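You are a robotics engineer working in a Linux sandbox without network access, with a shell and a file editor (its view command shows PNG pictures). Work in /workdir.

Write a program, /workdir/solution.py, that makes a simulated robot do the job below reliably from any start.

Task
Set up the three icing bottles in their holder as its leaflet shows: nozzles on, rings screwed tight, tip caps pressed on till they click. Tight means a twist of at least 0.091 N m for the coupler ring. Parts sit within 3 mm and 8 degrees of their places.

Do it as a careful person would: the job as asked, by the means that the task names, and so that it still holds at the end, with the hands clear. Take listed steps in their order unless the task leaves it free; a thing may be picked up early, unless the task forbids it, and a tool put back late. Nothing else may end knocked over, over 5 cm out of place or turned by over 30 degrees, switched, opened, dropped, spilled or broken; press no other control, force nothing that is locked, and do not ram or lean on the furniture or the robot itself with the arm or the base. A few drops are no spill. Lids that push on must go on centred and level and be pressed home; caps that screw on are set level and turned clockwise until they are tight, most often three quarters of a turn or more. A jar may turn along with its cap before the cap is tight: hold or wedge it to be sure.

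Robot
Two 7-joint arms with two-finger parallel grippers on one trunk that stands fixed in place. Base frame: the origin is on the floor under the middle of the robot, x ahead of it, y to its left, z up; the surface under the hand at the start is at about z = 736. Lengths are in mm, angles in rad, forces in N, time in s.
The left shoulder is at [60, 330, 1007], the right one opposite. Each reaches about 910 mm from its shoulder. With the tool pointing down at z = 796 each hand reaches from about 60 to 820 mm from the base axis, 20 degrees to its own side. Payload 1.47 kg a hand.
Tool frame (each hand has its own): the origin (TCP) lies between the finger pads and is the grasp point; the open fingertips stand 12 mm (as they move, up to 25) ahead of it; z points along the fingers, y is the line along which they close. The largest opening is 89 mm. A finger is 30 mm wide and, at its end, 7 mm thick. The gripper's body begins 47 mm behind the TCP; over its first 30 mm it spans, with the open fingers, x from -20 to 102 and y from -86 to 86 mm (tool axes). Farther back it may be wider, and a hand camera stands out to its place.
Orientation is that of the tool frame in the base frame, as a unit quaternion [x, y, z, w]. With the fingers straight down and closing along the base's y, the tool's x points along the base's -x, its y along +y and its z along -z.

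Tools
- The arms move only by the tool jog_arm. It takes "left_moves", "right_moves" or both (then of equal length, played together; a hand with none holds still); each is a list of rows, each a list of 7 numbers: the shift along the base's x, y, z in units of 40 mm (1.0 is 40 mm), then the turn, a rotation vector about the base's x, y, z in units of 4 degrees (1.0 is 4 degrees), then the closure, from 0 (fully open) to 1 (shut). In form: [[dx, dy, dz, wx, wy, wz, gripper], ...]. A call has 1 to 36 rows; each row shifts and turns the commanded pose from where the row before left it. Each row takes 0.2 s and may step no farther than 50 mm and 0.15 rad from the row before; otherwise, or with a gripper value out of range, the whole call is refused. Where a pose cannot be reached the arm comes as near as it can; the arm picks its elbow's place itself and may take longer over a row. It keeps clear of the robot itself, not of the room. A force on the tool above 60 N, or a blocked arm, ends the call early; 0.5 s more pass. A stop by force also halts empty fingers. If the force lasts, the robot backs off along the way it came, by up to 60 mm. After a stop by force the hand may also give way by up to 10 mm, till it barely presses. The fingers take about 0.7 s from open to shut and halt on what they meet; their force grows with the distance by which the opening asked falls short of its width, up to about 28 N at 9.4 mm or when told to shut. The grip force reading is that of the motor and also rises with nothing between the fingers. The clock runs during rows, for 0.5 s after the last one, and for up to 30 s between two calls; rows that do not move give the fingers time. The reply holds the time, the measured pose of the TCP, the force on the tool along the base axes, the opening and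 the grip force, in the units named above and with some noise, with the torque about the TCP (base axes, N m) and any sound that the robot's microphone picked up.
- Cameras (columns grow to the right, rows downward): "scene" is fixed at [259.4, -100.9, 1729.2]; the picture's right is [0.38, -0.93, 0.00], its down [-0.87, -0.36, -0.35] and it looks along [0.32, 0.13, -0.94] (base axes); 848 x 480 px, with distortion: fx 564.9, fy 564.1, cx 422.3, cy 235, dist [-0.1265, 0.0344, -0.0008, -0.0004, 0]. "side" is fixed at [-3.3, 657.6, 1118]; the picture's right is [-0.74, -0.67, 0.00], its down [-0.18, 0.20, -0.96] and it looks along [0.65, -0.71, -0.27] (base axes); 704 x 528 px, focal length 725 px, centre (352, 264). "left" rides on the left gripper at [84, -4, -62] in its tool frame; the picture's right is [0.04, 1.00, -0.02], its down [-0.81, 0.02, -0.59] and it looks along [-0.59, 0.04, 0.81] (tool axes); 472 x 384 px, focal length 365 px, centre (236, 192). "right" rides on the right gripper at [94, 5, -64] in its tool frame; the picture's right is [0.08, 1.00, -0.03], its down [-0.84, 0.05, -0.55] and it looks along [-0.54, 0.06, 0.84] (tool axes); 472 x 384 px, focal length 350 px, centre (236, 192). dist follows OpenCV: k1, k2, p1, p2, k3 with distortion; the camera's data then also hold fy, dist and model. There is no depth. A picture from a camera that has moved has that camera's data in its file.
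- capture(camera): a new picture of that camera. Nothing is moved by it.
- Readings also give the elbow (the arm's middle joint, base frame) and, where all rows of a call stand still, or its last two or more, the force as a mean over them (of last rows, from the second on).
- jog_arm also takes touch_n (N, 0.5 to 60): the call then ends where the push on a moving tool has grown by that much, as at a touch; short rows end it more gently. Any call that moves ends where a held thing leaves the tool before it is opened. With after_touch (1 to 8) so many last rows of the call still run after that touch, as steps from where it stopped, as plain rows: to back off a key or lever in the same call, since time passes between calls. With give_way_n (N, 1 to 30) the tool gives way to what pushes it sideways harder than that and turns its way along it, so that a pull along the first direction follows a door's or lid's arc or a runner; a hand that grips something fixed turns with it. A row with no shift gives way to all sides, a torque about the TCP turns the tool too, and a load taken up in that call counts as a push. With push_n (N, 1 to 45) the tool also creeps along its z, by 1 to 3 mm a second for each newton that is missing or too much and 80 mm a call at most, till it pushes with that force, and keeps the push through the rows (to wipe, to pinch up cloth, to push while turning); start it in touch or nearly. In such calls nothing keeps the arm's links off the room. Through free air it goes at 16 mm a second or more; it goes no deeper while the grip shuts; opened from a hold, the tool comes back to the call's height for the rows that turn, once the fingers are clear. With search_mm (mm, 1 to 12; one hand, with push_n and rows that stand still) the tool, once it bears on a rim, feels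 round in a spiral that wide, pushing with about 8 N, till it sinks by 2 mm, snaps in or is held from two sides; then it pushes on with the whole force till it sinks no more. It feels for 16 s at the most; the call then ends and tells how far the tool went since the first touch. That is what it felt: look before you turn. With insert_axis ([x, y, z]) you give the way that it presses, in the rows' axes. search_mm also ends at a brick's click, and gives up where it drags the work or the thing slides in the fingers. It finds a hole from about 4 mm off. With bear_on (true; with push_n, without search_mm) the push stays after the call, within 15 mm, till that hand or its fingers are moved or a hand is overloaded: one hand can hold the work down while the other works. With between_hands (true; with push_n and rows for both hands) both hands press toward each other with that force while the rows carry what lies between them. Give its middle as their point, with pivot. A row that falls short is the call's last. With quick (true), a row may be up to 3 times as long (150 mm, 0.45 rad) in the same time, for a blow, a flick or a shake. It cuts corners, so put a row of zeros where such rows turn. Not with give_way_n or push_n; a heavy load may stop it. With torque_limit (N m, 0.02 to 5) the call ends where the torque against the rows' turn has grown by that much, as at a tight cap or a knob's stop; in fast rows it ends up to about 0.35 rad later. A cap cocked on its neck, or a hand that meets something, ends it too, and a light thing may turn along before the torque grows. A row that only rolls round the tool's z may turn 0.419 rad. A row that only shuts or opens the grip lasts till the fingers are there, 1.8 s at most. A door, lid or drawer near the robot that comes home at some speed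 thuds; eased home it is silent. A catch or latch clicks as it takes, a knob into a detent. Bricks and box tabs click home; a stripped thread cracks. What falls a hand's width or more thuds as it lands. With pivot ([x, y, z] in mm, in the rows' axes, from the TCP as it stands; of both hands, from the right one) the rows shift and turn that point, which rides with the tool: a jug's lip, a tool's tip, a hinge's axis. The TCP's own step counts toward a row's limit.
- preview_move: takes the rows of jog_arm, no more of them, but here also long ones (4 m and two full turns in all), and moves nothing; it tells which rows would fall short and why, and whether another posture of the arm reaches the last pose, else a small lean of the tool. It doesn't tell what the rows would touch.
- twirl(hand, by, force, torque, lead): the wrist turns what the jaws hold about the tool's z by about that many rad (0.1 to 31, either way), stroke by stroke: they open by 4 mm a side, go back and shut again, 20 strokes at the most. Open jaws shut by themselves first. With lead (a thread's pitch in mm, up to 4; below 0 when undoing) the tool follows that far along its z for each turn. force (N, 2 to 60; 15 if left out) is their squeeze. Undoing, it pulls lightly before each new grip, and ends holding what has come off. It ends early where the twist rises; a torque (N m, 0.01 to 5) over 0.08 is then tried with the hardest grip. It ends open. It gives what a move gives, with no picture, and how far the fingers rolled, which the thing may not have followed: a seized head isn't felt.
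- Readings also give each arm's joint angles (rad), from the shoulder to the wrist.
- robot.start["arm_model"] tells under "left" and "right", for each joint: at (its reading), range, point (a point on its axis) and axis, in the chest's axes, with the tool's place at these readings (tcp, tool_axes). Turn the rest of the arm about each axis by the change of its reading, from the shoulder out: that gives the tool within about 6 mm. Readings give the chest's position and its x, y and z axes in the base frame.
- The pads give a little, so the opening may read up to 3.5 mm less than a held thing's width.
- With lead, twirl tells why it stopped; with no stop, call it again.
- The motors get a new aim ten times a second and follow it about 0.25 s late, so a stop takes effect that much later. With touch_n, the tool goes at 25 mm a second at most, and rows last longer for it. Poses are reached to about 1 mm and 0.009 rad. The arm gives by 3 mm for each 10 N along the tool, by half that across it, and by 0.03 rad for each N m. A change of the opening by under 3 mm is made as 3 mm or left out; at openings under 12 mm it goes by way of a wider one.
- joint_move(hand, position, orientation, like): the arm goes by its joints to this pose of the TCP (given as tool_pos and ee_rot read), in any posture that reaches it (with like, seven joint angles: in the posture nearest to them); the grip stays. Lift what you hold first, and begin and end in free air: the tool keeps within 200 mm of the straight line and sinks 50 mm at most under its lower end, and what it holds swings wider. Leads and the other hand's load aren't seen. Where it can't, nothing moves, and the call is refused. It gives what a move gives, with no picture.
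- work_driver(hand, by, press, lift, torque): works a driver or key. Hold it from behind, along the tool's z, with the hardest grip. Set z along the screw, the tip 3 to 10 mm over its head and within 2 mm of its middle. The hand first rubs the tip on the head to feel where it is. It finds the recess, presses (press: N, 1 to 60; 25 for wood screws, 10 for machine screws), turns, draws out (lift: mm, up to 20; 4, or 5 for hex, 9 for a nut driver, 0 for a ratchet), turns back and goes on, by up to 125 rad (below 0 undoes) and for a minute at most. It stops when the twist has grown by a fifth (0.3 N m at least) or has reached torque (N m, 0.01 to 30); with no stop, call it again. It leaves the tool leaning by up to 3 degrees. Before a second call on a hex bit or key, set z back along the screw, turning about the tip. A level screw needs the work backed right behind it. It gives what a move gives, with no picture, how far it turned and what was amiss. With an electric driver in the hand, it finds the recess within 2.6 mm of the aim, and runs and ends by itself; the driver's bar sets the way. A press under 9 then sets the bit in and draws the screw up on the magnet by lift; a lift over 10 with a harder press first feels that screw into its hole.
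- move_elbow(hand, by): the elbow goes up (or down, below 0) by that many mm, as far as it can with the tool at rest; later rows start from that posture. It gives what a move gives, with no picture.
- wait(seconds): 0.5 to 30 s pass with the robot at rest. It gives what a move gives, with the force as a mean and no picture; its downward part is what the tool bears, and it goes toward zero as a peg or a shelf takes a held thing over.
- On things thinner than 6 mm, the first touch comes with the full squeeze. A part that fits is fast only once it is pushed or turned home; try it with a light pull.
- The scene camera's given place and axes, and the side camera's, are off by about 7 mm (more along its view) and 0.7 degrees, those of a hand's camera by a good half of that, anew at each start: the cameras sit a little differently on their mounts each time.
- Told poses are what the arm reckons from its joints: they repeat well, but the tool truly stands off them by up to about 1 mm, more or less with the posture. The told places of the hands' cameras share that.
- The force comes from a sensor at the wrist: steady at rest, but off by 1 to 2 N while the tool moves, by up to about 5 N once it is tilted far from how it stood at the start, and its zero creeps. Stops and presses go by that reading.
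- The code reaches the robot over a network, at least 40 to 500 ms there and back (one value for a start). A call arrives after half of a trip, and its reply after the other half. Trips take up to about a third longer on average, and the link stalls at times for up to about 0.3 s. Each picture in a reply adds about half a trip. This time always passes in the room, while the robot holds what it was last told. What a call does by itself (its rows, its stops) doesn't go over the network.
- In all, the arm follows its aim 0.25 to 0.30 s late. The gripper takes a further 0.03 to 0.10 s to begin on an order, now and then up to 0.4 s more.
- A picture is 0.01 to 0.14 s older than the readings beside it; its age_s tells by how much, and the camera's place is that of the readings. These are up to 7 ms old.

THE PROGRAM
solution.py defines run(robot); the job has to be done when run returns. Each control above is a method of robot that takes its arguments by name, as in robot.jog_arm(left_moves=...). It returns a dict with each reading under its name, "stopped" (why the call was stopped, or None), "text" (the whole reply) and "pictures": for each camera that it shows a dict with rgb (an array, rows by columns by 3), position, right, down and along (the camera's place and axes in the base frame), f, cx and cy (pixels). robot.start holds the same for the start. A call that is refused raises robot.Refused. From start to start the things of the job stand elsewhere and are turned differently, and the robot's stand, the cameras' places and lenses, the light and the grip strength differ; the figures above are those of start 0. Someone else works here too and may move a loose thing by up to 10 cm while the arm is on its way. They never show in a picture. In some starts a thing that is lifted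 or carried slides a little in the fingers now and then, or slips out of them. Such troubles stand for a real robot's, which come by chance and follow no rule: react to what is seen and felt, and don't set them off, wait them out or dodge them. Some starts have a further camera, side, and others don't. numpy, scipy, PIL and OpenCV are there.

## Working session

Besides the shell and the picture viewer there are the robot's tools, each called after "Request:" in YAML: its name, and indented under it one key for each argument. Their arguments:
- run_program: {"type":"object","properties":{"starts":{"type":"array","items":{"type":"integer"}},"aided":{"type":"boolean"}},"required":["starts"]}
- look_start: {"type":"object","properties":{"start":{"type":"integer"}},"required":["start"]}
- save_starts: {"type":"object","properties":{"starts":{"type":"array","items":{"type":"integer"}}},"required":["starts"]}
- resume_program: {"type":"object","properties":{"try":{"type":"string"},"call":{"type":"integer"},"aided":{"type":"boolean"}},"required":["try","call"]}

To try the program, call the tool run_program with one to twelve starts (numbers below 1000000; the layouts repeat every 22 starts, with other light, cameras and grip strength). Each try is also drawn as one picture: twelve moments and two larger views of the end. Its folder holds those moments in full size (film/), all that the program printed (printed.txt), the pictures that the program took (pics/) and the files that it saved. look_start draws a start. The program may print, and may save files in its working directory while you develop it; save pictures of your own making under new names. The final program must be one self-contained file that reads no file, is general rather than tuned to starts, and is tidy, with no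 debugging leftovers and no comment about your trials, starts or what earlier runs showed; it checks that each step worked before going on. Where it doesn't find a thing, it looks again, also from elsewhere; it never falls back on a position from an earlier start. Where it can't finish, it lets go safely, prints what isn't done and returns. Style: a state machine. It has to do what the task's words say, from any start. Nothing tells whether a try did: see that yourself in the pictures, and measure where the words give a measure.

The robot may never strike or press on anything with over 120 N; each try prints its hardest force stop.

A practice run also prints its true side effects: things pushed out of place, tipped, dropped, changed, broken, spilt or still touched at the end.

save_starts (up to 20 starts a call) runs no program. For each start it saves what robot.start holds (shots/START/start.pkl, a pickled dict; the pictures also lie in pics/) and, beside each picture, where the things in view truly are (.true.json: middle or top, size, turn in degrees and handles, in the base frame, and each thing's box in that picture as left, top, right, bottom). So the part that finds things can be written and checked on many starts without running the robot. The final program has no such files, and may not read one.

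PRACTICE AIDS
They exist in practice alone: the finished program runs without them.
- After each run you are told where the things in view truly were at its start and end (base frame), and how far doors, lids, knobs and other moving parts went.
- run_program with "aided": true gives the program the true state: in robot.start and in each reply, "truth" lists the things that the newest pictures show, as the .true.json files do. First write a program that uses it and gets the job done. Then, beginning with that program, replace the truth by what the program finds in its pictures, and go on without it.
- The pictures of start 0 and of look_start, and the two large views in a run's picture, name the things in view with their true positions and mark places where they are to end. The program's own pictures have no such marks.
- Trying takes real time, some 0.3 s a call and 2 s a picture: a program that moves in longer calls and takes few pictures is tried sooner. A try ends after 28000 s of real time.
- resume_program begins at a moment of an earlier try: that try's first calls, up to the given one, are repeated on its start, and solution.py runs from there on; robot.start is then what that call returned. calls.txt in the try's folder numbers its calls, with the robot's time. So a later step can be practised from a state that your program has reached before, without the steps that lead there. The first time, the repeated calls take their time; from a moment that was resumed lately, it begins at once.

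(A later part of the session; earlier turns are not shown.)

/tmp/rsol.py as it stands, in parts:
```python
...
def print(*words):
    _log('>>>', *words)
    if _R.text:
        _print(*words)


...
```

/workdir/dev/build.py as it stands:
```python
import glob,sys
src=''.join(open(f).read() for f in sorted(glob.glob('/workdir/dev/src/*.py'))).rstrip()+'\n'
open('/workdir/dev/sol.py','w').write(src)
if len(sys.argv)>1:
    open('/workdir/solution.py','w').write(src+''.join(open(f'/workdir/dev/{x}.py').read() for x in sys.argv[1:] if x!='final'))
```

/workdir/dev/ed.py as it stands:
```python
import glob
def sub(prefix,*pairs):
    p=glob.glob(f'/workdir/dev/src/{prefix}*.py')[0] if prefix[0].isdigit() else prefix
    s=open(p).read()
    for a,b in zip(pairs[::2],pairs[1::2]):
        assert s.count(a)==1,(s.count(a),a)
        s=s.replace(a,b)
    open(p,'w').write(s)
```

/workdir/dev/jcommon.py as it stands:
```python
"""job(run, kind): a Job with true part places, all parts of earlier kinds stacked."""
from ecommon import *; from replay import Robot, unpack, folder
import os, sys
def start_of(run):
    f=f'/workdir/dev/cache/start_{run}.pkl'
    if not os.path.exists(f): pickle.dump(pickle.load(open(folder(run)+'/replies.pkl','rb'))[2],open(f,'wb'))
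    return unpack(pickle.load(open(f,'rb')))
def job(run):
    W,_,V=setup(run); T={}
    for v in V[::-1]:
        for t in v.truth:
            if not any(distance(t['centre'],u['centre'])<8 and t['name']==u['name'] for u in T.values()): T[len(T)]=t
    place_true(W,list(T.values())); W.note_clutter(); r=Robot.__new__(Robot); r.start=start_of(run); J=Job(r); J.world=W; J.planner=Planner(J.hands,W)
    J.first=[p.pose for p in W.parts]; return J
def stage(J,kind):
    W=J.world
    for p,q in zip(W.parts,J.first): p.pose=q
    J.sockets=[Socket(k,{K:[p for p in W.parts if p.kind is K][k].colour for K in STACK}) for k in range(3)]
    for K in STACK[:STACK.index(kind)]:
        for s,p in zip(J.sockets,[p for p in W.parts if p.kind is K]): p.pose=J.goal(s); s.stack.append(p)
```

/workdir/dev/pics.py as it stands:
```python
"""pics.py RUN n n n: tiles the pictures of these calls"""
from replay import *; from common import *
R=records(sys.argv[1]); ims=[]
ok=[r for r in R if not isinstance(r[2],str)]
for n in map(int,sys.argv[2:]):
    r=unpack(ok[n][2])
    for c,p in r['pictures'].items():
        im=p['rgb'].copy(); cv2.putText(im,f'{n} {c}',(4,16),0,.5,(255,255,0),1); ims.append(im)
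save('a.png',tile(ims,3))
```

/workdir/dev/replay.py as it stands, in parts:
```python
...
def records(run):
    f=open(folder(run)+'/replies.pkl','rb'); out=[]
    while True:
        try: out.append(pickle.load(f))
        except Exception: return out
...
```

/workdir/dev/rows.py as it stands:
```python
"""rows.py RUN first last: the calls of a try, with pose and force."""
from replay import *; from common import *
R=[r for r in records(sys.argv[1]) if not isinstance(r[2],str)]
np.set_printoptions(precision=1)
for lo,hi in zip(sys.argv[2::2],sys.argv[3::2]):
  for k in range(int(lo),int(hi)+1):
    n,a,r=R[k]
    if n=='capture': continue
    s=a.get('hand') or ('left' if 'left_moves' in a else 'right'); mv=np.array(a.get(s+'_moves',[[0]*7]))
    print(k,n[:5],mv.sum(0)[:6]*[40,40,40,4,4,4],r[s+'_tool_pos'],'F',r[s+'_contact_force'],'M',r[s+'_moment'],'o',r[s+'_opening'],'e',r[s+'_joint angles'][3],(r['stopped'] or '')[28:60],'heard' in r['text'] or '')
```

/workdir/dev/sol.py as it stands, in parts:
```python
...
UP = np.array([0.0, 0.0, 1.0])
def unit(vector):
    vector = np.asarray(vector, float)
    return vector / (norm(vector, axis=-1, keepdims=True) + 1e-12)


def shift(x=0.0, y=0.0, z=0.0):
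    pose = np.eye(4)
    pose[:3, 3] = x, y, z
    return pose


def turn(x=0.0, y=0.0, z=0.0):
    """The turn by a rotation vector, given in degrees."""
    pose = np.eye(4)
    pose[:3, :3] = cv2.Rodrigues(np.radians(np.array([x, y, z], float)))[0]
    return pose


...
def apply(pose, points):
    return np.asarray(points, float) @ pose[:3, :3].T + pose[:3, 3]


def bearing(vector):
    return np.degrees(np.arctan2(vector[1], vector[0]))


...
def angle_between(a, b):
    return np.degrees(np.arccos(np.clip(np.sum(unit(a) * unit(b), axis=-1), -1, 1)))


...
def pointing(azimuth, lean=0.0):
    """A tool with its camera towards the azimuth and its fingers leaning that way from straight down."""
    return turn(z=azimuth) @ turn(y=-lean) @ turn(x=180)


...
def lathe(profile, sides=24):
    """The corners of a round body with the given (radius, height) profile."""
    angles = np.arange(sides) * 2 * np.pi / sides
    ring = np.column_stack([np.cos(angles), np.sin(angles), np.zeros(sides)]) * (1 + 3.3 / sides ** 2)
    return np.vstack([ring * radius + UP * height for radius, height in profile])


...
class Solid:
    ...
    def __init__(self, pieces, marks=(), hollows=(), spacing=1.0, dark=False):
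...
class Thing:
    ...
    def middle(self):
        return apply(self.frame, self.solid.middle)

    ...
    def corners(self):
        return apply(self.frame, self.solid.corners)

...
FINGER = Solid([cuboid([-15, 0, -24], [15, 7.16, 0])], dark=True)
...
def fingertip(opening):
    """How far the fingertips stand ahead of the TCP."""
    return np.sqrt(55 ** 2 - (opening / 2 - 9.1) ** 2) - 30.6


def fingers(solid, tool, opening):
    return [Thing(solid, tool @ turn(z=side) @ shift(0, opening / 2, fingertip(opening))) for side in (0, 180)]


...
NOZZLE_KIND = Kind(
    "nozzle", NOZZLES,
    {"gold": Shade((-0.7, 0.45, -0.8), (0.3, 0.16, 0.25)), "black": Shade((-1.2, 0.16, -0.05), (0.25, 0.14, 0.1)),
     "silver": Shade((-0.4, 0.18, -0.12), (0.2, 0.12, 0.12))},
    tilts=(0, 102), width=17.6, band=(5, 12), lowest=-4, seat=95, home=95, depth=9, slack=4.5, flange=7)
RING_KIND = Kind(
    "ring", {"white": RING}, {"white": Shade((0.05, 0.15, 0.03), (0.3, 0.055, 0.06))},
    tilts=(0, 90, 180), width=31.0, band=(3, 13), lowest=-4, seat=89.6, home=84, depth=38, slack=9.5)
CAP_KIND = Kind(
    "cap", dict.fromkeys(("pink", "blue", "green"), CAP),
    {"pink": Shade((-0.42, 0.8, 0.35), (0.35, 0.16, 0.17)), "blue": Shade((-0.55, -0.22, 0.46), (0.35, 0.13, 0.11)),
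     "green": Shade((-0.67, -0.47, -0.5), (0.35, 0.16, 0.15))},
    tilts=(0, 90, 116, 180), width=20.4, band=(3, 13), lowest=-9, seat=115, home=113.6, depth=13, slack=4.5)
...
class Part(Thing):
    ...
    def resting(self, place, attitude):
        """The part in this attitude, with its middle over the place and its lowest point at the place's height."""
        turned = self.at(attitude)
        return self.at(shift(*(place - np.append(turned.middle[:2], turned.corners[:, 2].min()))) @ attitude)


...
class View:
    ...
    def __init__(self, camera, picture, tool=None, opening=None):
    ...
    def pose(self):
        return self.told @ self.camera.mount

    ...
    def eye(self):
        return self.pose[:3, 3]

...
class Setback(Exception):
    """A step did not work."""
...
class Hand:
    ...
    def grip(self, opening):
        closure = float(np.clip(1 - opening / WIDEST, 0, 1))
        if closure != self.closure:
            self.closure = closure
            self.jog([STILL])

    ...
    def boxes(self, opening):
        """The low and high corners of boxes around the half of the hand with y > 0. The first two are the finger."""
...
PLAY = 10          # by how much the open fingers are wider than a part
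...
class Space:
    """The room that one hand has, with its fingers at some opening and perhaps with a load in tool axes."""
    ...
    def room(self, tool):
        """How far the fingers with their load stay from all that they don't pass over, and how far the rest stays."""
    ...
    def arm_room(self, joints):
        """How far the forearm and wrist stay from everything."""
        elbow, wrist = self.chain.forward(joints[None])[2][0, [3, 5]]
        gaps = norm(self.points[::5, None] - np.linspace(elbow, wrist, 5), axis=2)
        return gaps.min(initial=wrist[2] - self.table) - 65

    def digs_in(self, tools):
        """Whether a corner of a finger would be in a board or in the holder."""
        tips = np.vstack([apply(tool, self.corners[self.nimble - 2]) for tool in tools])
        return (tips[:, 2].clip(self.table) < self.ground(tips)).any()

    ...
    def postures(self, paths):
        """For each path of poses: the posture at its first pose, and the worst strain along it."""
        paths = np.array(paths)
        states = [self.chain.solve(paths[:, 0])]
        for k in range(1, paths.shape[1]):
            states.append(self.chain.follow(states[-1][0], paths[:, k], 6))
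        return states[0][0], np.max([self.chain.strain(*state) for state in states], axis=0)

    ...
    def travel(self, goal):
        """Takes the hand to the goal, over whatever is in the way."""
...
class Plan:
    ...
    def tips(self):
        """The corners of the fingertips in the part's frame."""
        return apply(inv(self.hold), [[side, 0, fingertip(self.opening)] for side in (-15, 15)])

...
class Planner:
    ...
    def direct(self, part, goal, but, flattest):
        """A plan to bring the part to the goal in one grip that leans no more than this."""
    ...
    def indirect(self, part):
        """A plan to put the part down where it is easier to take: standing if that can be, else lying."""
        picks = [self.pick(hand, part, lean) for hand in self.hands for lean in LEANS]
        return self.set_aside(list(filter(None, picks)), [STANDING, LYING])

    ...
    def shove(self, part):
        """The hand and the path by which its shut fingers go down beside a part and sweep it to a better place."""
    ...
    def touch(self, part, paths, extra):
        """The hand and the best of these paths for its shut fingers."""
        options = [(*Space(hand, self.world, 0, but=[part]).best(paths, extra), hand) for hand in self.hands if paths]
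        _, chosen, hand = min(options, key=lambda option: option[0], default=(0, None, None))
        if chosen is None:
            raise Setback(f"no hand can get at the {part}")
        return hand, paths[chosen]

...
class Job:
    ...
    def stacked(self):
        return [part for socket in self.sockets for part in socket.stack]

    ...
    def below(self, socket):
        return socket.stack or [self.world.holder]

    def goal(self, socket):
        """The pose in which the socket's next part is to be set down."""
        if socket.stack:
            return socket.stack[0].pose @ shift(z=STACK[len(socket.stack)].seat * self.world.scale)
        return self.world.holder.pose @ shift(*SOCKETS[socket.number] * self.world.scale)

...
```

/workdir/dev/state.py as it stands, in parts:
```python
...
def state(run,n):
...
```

```bash
cd /workdir/dev; python3 build.py final; grep -m1 -B7 -A62 "! jog_arm stopped in row 4" ../runs/026_start13/log.txt | grep -vE "RECOVER|stereo| cpu |SEARCH|STUDY" | sed -E 's/ +/ /g; s/\[ /[/g; s/^\[[0-9]+ //' | cut -c1-110; grep -E "TAKE pink cap|touch 5" ../runs/026_start13/log.txt | tail -6 | cut -c1-100;  python3 - <<'E'
from replay import *
R=[r for r in records('026_start13') if not isinstance(r[2],str)]
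print([n for n,r in enumerate(R) if r[0]=='capture' and n>1030][:70])
E
```

```text
#1142] press 45 [-9.8 -5.8 -0. ] [737.6 -8.5 903.6] F [-1.4, -0.5, 2.3]
#1145] CHECK
#1146] track blue cap 0.79 by [1.1 0.3 -0. 0.1 -0.1 0. ] err [-0.1 -0.9 0.3] tilt 0/0
#1146] TAKE pink cap right lean 0 cost 0 socket 0 
#1149] track pink cap 0.97 by [-0.3 -0. -0. 0. -0. -0. ] err [-0.5 -0. -0.2] tilt 0/0
#1151] track pink cap 0.94 by [0.3 0.3 -0.1 -0. 0. 0. ] err [-0.2 0.2 -0.3] tilt 0/0
#1155] PUT_ON
#1156] ! jog_arm stopped in row 4 (right hand): the held thing left the tool; the commanded pose is now the me
#1156] >>> put_on: stopped in row 4 (right hand): the held thing left the tool; the commanded pose is now the 
#1165] found pink cap 0.81 err [-0.3 0.5 0.8] tilt 0/0 
#1165] TAKE pink cap right lean 0 cost 5 socket 0 
#1169] track pink cap 0.97 by [-0.2 -0.5 -0. -0. 0. 0. ] err [-0.5 -0. 0.8] tilt 0/0
#1171] track pink cap 0.96 by [0.2 0.3 -0.1 -0. 0. 0. ] err [-0.3 0.3 0.7] tilt 0/0
#1175] PUT_ON
#1177] ! joint_move heard: thud stopped (right hand): the held thing left the tool; the commanded pose is now 
#1177] >>> put_on: stopped (right hand): the held thing left the tool; the commanded pose is now the measured 
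#1186] found pink cap 0.44 err [-0.5 -0.4 -0.1] tilt 0/0 doubtful
#1198] found pink cap 0.63 err [-0.5 -0.6 -0. ] tilt 0/0 
#1198] NUDGE
#1198] >>> nudge: no hand can get at the pink cap
#1205] found pink cap 0.58 err [-0.5 -0.5 -0.1] tilt 0/0 
#1205] NUDGE
#1205] >>> nudge: no hand can get at the pink cap
#1213] found pink cap 0.59 err [-0.5 -0.6 -0. ] tilt 0/0 
#1213] NUDGE
#1213] >>> nudge: no hand can get at the pink cap
#1221] found pink cap 0.58 err [-0.8 -0.5 -0.1] tilt 0/0 
#1221] NUDGE
#1221] >>> nudge: no hand can get at the pink cap
#1228] found pink cap 0.63 err [-0.6 -0.5 -0.1] tilt 0/0 
#1228] TAKE pink cap right lean 65 cost 171 socket 0 
#1233] track pink cap 0.90 by [0.1 0. -0. 0. 0. -0. ] err [-0.4 -0.5 -0.1] tilt 0/0
#1235] track pink cap 0.84 by [0.1 0.4 -0. -0. 0. 0. ] err [-0.4 -0.1 -0.1] tilt 0/0
#1236] touch 5 left [3.4 8.5 -4.3] F [-0.8 -0.6 -1. ]
#1236] >>> take: the fingers met something on their way to the pink cap
#1246] found pink cap 0.58 err [-0.5 -0.4 -0.2] tilt 0/0 doubtful
#1256] found pink cap 0.63 err [-0.3 -0.5 -0.1] tilt 0/0 
[2487 #1228] TAKE pink cap right lean 65 cost 171 socket 0 
[2520 #1236]   touch 5 left [ 3.4  8.5 -4.3] F [-0.8 -0.6 -1. ]
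[2613 #1276] TAKE pink cap right lean 65 cost 173 socket 0 
[2642 #1284]   touch 5 left [ 3.2  7.4 -3.4] F [-1.5 -0.7 -1.6]
[2677 #1305] TAKE pink cap right lean 65 cost 187 socket 0 
[2708 #1313]   touch 5 left [ 1.2  7.1 -2.7] F [-2.1 -1.2 -0.8]
[1031, 1036, 1039, 1045, 1048, 1052, 1054, 1057, 1062, 1064, 1070, 1076, 1093, 1099, 1101, 1104, 1109, 1111, 1121, 1124, 1126, 1129, 1134, 1136, 1146, 1149, 1151, 1154, 1162, 1165, 1169, 1171, 1174, 1183, 1186, 1190, 1194, 1198, 1202, 1205, 1209, 1213, 1218, 1221, 1225, 1228, 1233, 1235, 1243, 1246, 1249, 1253, 1256, 1260, 1263, 1266, 1271, 1276, 1281, 1283, 1291, 1294, 1297, 1300, 1305, 1310, 1312, 1320, 1323, 1327]
```

```bash
cd /workdir/dev; python3 pics.py 026_start13 1225 1228 1233 1235 1283 1312; python3 rows.py 026_start13 1234 1237 1284 1284; (timeout 3000 python3 -c "
from state import *
state('026_start13',1234)" > /tmp/st13 2>&1 &)
```

```text
1234 jog_a [ 21.9  41.9 -21.4   0.2  -0.2  -0.1] [596.4, -50.4, 819.3] F [-1.1, 0.6, -1.0] M [-0.01, -0.2, -0.18] o 30.4 e 1.934  
1236 jog_a [ 6.8 14.8 -7.8  0.2 -0.2 -0.1] [599.8, -44.1, 815.8] F [-0.8, -0.6, -1.0] M [-0.02, -0.2, -0.16] o 30.4 e 1.906 ): the force on the tool changed 
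1237 jog_a [ 0.  0. 70.  0.  0.  0.] [599.5, -43.9, 885.9] F [-1.3, 1.0, -1.3] M [0.02, -0.25, -0.23] o 30.4 e 1.944  
1284 jog_a [ 8.  15.2 -7.6 -0.   0.1 -0.2] [600.3, -43.3, 815.0] F [-1.5, -0.7, -1.6] M [0.0, -0.23, -0.16] o 30.8 e 1.871 ): the force on the tool changed 
```

View /workdir/view/a.png

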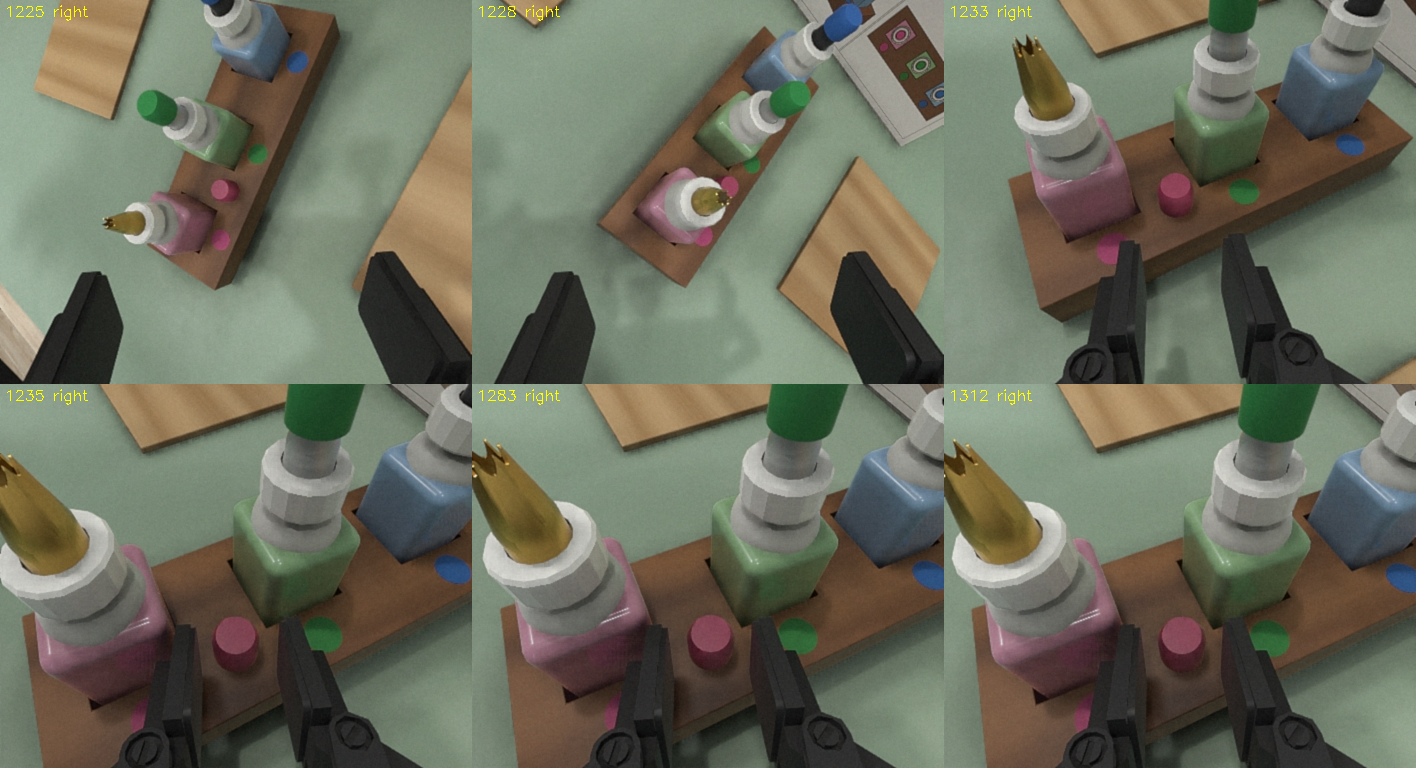

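```bash
cd /workdir/dev; cat > t41.py <<'E'
"""planner coverage for small parts on the holder's top"""
from jcommon import *
import time,sol
lo,hi=map(int,sys.argv[1:3]); runs=sorted(os.path.basename(f)[6:-4] for f in glob.glob('cache/start_*.pkl'))
for n in range(lo,hi):
    rng=np.random.default_rng(n); J=job(runs[rng.integers(len(runs))]); W=J.world
    kind=(CAP_KIND,RING_KIND,NOZZLE_KIND)[n%3]; stage(J,kind); part=[p for p in W.parts if p.kind is kind][0]
    others=cKDTree(np.vstack([p.surface for p in J.stacked()]))
    while True:
        loc=np.array([rng.choice([-1,1])*rng.uniform(28,56),rng.uniform(-25,35),34.8]); tilt=rng.choice(kind.tilts)
        q=part.resting(apply(W.holder.frame,loc),turn(z=rng.uniform(0,360))@turn(y=tilt))
        if others.query(q.surface)[0].min()>2: break
    part.pose=q.pose; s=J.sockets[0]; t=time.time()
    plan=J.planner.direct(part,J.goal(s),J.below(s),55) or J.planner.indirect(part)
    out=plan and f'lean {plan.lean} cost {plan.cost:.0f} {"stop" if plan.stopover is not None else ""} {getattr(plan,"narrowing","")}'
    if not plan or plan.cost>90:
        try: h,path=J.planner.shove(part); out=f'{out} shove way {(inv(W.holder.pose)[:3,:3]@(path[-1]-path[1])[:3,3])[:2].round()} lean {angle_between(path[1][:3,2],-UP):.0f}'
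        except Setback:
            p=J.planner.direct(part,J.goal(s),J.below(s),100); out=f'{out} NOSHOVE flat {p and (p.lean,round(p.cost))}'
    print(n,kind.name,tilt,loc[:2].round(),'yaw',round(bearing(W.holder.pose[:,0])),out,f'{time.time()-t:.0f}s',flush=True)
E
sleep 420; cat /tmp/st13; timeout 150 python3 t41.py 0 3
```

```text
0 cap 0 [ 36. -23.] yaw 6 None shove way [-56.   6.] lean 40 54s
1 ring 0 [40. 25.] yaw -116 None NOSHOVE flat None 78s
```

```bash
cd /workdir/dev; python3 - <<'E'
import ed
ed.sub('60','''        finger_room, hand_room = np.min([self.room(tool) for tool in tools], axis=0)
''','','''        cramped = finger_room < -1 or hand_room < 6 or too_close
        if cramped or mishaps > 2 or self.digs_in(tools) or self.arm_room(joints) < 10:
            return np.inf
''','''        if too_close or mishaps > 2 or self.digs_in(tools) or self.arm_room(joints) < 10:
            return np.inf
        finger_room = hand_room = np.inf
        for tool in sorted(tools, key=lambda tool: tool[2, 3]):
            finger_room, hand_room = np.minimum((finger_room, hand_room), self.room(tool))
            if finger_room < -1 or hand_room < 6:
                return np.inf
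''','''    view: View = None            # the last''','''    narrowing: float = 0.0       # how much less than usual the fingers open to get at it
    view: View = None            # the last''','''        space = Space(hand, self.world, plan.opening, but=[part])
        cost, chosen = space.best(paths, extra + 40 * hidden + 0.1 * across, bound)
        return None if chosen is None else replace(plan, cost=cost, hold=inv(tools[chosen]) @ pose)
''','''        best = None
        for narrowing, risk in ((0, 0), (PLAY / 2, 50)):
            if risk < bound:
                space = Space(hand, self.world, plan.opening - narrowing, but=[part])
                bound, chosen = space.best(paths, extra + 40 * hidden + 0.1 * across + risk, bound)
                if chosen is not None:
                    best = replace(plan, cost=bound, hold=inv(tools[chosen]) @ pose, narrowing=narrowing)
        return best
''','''        for way in unit(lathe([(1, 0)], 24)):
''','''        edge_first = itertools.product(range(-40, 41, 20), (0, 18, 36), (0, 180), (4, 12))
        face_first = itertools.product([0], (30, 40, 48, 56), (90, 270), (4, 9))
        attitudes = [*edge_first, *face_first]
        for way in unit(lathe([(1, 0)], 24) @ self.world.holder.pose[:3, :3].T):
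''','''in itertools.product(range(-40, 41, 20), (0, 18, 36), (0, 180), (4, 12)):
                tool = turn''','''in attitudes:
                tool = turn''')
ed.sub('70','''        hand.grip(plan.opening)
        Space(hand, self.world, plan.opening).travel(approach''','''        hand.grip(plan.opening - plan.narrowing)
        Space(hand, self.world, plan.opening).travel(approach''')
E
python3 build.py; cat /tmp/st13; pgrep -f "state\('026" ; (timeout 560 python3 t41.py 0 12 > /tmp/a1 2>&1 &) ; timeout 560 python3 t41.py 12 24 >/tmp/a2 2>&1; cat /tmp/a1 /tmp/a2
```

```text
11771
11775
0 cap 0 [ 36. -23.] yaw 6 None shove way [-56.   0.] lean 40 37s
1 ring 0 [40. 25.] yaw -116 None NOSHOVE flat None 60s
2 nozzle 0 [-36.  24.] yaw 6 None NOSHOVE flat None 44s
3 cap 180 [-35.  23.] yaw -142 None NOSHOVE flat None 17s
4 ring 180 [42. 34.] yaw 156 None shove way [56. -0.] lean 40 30s
5 nozzle 0 [-39.  -0.] yaw 165 None NOSHOVE flat None 36s
6 cap 116 [38. -3.] yaw -116 None NOSHOVE flat None 19s
7 ring 90 [41. -7.] yaw -88 None NOSHOVE flat None 18s
8 nozzle 0 [39.  1.] yaw 165 None NOSHOVE flat None 48s
12 cap 90 [-52. -25.] yaw -5 None shove way [-56.   0.] lean 40 21s
13 ring 180 [40. 24.] yaw -9 None NOSHOVE flat None 29s
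14 nozzle 0 [38. 17.] yaw -142 None NOSHOVE flat None 66s
15 cap 180 [ 54. -24.] yaw -9 lean -125 cost 128 stop 0 shove way [-56.   0.] lean 40 19s
16 ring 90 [ 40. -19.] yaw 3 None shove way [-56.   0.] lean 40 16s
17 nozzle 102 [-39.   1.] yaw 156 None NOSHOVE flat None 20s
18 cap 90 [-48.  -8.] yaw -9 None NOSHOVE flat None 22s
19 ring 90 [40. 14.] yaw -163 None NOSHOVE flat None 16s
20 nozzle 0 [-41. -18.] yaw -9 lean 65 cost 229 stop 5.0 shove way [-56.   0.] lean 40 43s
21 cap 90 [45. 18.] yaw 138 None NOSHOVE flat None 25s
22 ring 90 [44. 11.] yaw 156 None NOSHOVE flat None 26s
23 nozzle 102 [ 46. -17.] yaw 161 lean 155 cost 183 stop 0 shove way [56. -0.] lean 40 18s
```

```bash
cd /workdir/dev; cat /tmp/st13; cat > t42.py <<'E'
from jcommon import *
np.set_printoptions(precision=0,suppress=True,linewidth=200)
runs=sorted(os.path.basename(f)[6:-4] for f in glob.glob('cache/start_*.pkl'))
rng=np.random.default_rng(8); J=job(runs[rng.integers(len(runs))]); W=J.world; stage(J,CAP_KIND); part=[p for p in W.parts if p.kind is CAP_KIND][0]
part.pose=part.resting(apply(W.holder.frame,[42,7,34.8]),np.eye(4)).pose; ground=part.corners[:,2].min(); print(W.holder.foot,W.scale)
for sgn in (1,-1):
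  way=sgn*W.holder.pose[:3,1]; hand=J.hands[int(way[1]<0)]; S=Space(hand,W,0,but=[part]); print('way',sgn,hand.side)
  for lean,roll,height in itertools.product((40,48,56,64),(90,270),(4,)):
    tool=pointing(bearing(-way),lean)@turn(z=roll)@shift(z=-fingertip(0)); tips=np.vstack([f.corners for f in fingers(FINGER,tool,0)])
    back=((part.corners-part.middle)@way).min()-(tips@way).max()-6
    tool=shift(*np.append(part.middle[:2],ground+height-tips[:,2].min())+back*way)@tool
    loc=apply(inv(tool),S.points)[:,None]; loc[...,1]=abs(loc[...,1]); g=np.maximum(S.boxes[:,0]-loc,loc-S.boxes[:,1]).max(2).min(0)
    print(lean,roll,height,'tip',round((apply(tool,[0,0,fingertip(0)])-part.middle)@way),g,S.postures([[tool]])[1])
E
timeout 300 python3 t42.py
```

```text
end of record
[620. -51. 732.] 1.0323168274403283
way 1 right
40 90 4 tip -38 [ 4.  7.  5.  5.  1. 14.  8.  3. 14. 84.] [4.]
40 270 4 tip -38 [ 4.  7.  5.  5.  1. 14.  7. 21. 15. 84.] [18.]
48 90 4 tip -39 [ 4.  8.  5.  5.  1. 18. 13.  3. 21. 73.] [6.]
48 270 4 tip -39 [ 4.  8.  5.  5.  1. 18. 11. 21. 21. 73.] [17.]
56 90 4 tip -41 [ 5.  6.  5.  3.  1. 24. 19.  5. 25. 57.] [15.]
56 270 4 tip -41 [ 5.  6.  5.  3.  1. 24. 18. 19. 25. 57.] [7.]
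64 90 4 tip -41 [ 3.  4.  4. -3.  1. 28. 24. 10. 29. 41.] [13.]
64 270 4 tip -41 [ 3.  4.  4. -3.  1. 28. 24. 19. 29. 41.] [7.]
way -1 left
40 90 4 tip -38 [ 3.  9.  5.  5.  1. 14.  7. 20. 16. 84.] [17.]
40 270 4 tip -38 [ 3.  9.  5.  5.  1. 14.  9.  5. 14. 84.] [2.]
48 90 4 tip -39 [ 5.  8.  5.  5.  1. 19. 12. 20. 21. 89.] [16.]
48 270 4 tip -39 [ 5.  8.  5.  5.  1. 19. 13.  6. 21. 89.] [3.]
56 90 4 tip -41 [ 3.  5.  5.  4.  1. 25. 19. 20. 26. 95.] [15.]
56 270 4 tip -41 [ 3.  5.  5.  4.  1. 25. 20.  7. 26. 95.] [4.]
64 90 4 tip -41 [  4.   5.   5.  -3.  -5.  32.  25.  20.  30. 102.] [15.]
64 270 4 tip -41 [  4.   5.   5.  -3.  -5.  32.  25.  12.  30. 102.] [5.]
```

```bash
cd /workdir/dev; python3 - <<'E'
import ed
ed.sub('60','''    def __init__(self, hand, world, opening, load=None, but=()):
''','''    def __init__(self, hand, world, opening, load=None, but=(), margin=6):
''','''        self.boxes, self.nimble = hand.boxes(opening), 2
''','''        self.boxes, self.nimble, self.margin = hand.boxes(opening), 2, margin
''','hand_room < 6:','hand_room < self.margin:','''(0, 18, 36), (0, 180), (4, 12))
        face_first = itertools.product([0], (30, 40, 48, 56), (90, 270), (4, 9))
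        attitudes = [*edge_first, *face_first]
''','''(0, 18, 36), (0, 180), (4, 12), [56])
        between_bottles = itertools.product([0], (-40, -48, -56), (90, 270), [6], (56, 42, 28))
        sweeps = [*in_the_open, *between_bottles]
''','edge_first = ','in_the_open = ','for side, lean, roll, height in attitudes:','for side, lean, roll, height, length in sweeps:',
'''                paths.append([shift(z=20) @ tool @ shift(z=-30)] + [shift(*by * way) @ tool for by in (0, 28, 56)])
                extra.append(0.3 * (lean + abs(side)) + height + unhandy)
        return self.touch(part, paths, extra)
''','''                stations = [shift(*share * length * way) @ tool for share in (0, 0.5, 1)]
                paths.append([shift(z=20) @ tool @ shift(z=-30)] + stations)
                extra.append(0.3 * (abs(lean) + abs(side)) + height + unhandy + 2 * (56 - length))
        return self.touch(part, paths, extra, (6, 3))
''','''    def touch(self, part, paths, extra):
        """The hand and the best of these paths for its shut fingers."""
        options = [(*Space(hand, self.world, 0, but=[part]).best(paths, extra), hand) for hand in self.hands if paths]
        _, chosen, hand = min(options, key=lambda option: option[0], default=(0, None, None))
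        if chosen is None:
            raise Setback(f"no hand can get at the {part}")
        return hand, paths[chosen]
''','''    def touch(self, part, paths, extra, margins=(6,)):
        """The hand and the best of these paths for its shut fingers, with the first margin that can be kept."""
        for margin in margins:
            options = [(*Space(hand, self.world, 0, but=[part], margin=margin).best(paths, extra), hand)
                       for hand in self.hands if paths]
            _, chosen, hand = min(options, key=lambda option: option[0], default=(0, None, None))
            if chosen is not None:
                return hand, paths[chosen]
        raise Setback(f"no hand can get at the {part}")
''')
E
python3 build.py; (timeout 560 python3 t41.py 0 12 > /tmp/a1 2>&1 &) ; timeout 560 python3 t41.py 12 24 >/tmp/a2 2>&1; cat /tmp/a1 /tmp/a2
```

```text
0 cap 0 [ 36. -23.] yaw 6 None shove way [-56.   0.] lean 40 38s
1 ring 0 [40. 25.] yaw -116 None shove way [-14. -24.] lean 56 60s
2 nozzle 0 [-36.  24.] yaw 6 None shove way [ -0. -28.] lean 56 37s
3 cap 180 [-35.  23.] yaw -142 None NOSHOVE flat None 31s
4 ring 180 [42. 34.] yaw 156 None shove way [ -0. -42.] lean 56 31s
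5 nozzle 0 [-39.  -0.] yaw 165 None shove way [-0. 28.] lean 40 41s
6 cap 116 [38. -3.] yaw -116 None shove way [ 0. 28.] lean 56 22s
7 ring 90 [41. -7.] yaw -88 None shove way [ 0. 28.] lean 48 18s
8 nozzle 0 [39.  1.] yaw 165 None shove way [-0. 28.] lean 40 53s
[34. 25.] yaw 156 None NOSHOVE flat None 33s
11 nozzle 0 [-45.  -3.] yaw -142 None NOSHOVE flat None 81s
12 cap 90 [-52. -25.] yaw -5 None shove way [-56.   0.] lean 40 22s
13 ring 180 [40. 24.] yaw -9 None shove way [ -0. -28.] lean 48 30s
14 nozzle 0 [38. 17.] yaw -142 None shove way [ -0. -28.] lean 56 56s
15 cap 180 [ 54. -24.] yaw -9 lean -125 cost 128 stop 0 shove way [-56.   0.] lean 40 19s
16 ring 90 [ 40. -19.] yaw 3 None shove way [ 0. 42.] lean 48 16s
17 nozzle 102 [-39.   1.] yaw 156 None shove way [ 0. 28.] lean 48 21s
18 cap 90 [-48.  -8.] yaw -9 None NOSHOVE flat None 50s
19 ring 90 [40. 14.] yaw -163 None shove way [ -0. -28.] lean 56 17s
20 nozzle 0 [-41. -18.] yaw -9 lean 65 cost 229 stop 5.0 shove way [-0. 42.] lean 40 46s
21 cap 90 [45. 18.] yaw 138 None shove way [ -0. -28.] lean 56 26s
22 ring 90 [44. 11.] yaw 156 None shove way [ -0. -28.] lean 56 24s
23 nozzle 102 [ 46. -17.] yaw 161 lean 155 cost 183 stop 0 shove way [-0. 28.] lean 40 17s
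```

```bash
cd /workdir/dev && python3 build.py && awk 'length>120' sol.py | head; wc -l sol.py; ls /workdir /workdir/dev | head -120
```

```text
2316 sol.py
/workdir:
dev
pics
runs
shots
solution.py
start0
view

/workdir/dev:
af.sh
asides.py
build.py
cache
cache.py
ccache.py
common.py
debug.py
e1.py
e2.py
e3.py
e4.py
e5.py
e6.py
ecommon.py
ed.py
hist.py
jcommon.py
joints.py
lcommon.py
leaf0.py
lg.sh
loads.py
look1.py
pics.py
rel.py
replay.py
rows.py
scores.py
seg.sh
shape1.py
shape2.py
slides.py
sol.py
src
state.py
stress.py
stress2.py
t10.py
t11.py
t12.py
t13.py
t14.py
t15.py
t16.py
t17.py
t18.py
t19.py
t2.py
t20.py
t21.py
t22.py
t23.py
t24.py
t25.py
t26.py
t27.py
t28.py
t29.py
t3.py
t30.py
t31.py
t32.py
t33.py
t34.py
t35.py
t36.py
t37.py
t38.py
t39.py
t4.py
t40.py
t41.py
t42.py
t5.py
t6.py
t7.py
t8.py
t9.py
t_chain.py
t_hint.py
t_holder.py
t_parts.py
t_rel.py
t_scene.py
tight.py
vis0.py
xlib.py
```

```bash
cd /workdir/dev && (timeout 550 python3 replay.py 022_start40 | tail -3)
```

```text
[840 #487] FINISH
[844 #489] >>> Done: the three bottles stand in the holder with their nozzles, tight rings and clicked caps.
[844 #489] END cpu 143
```

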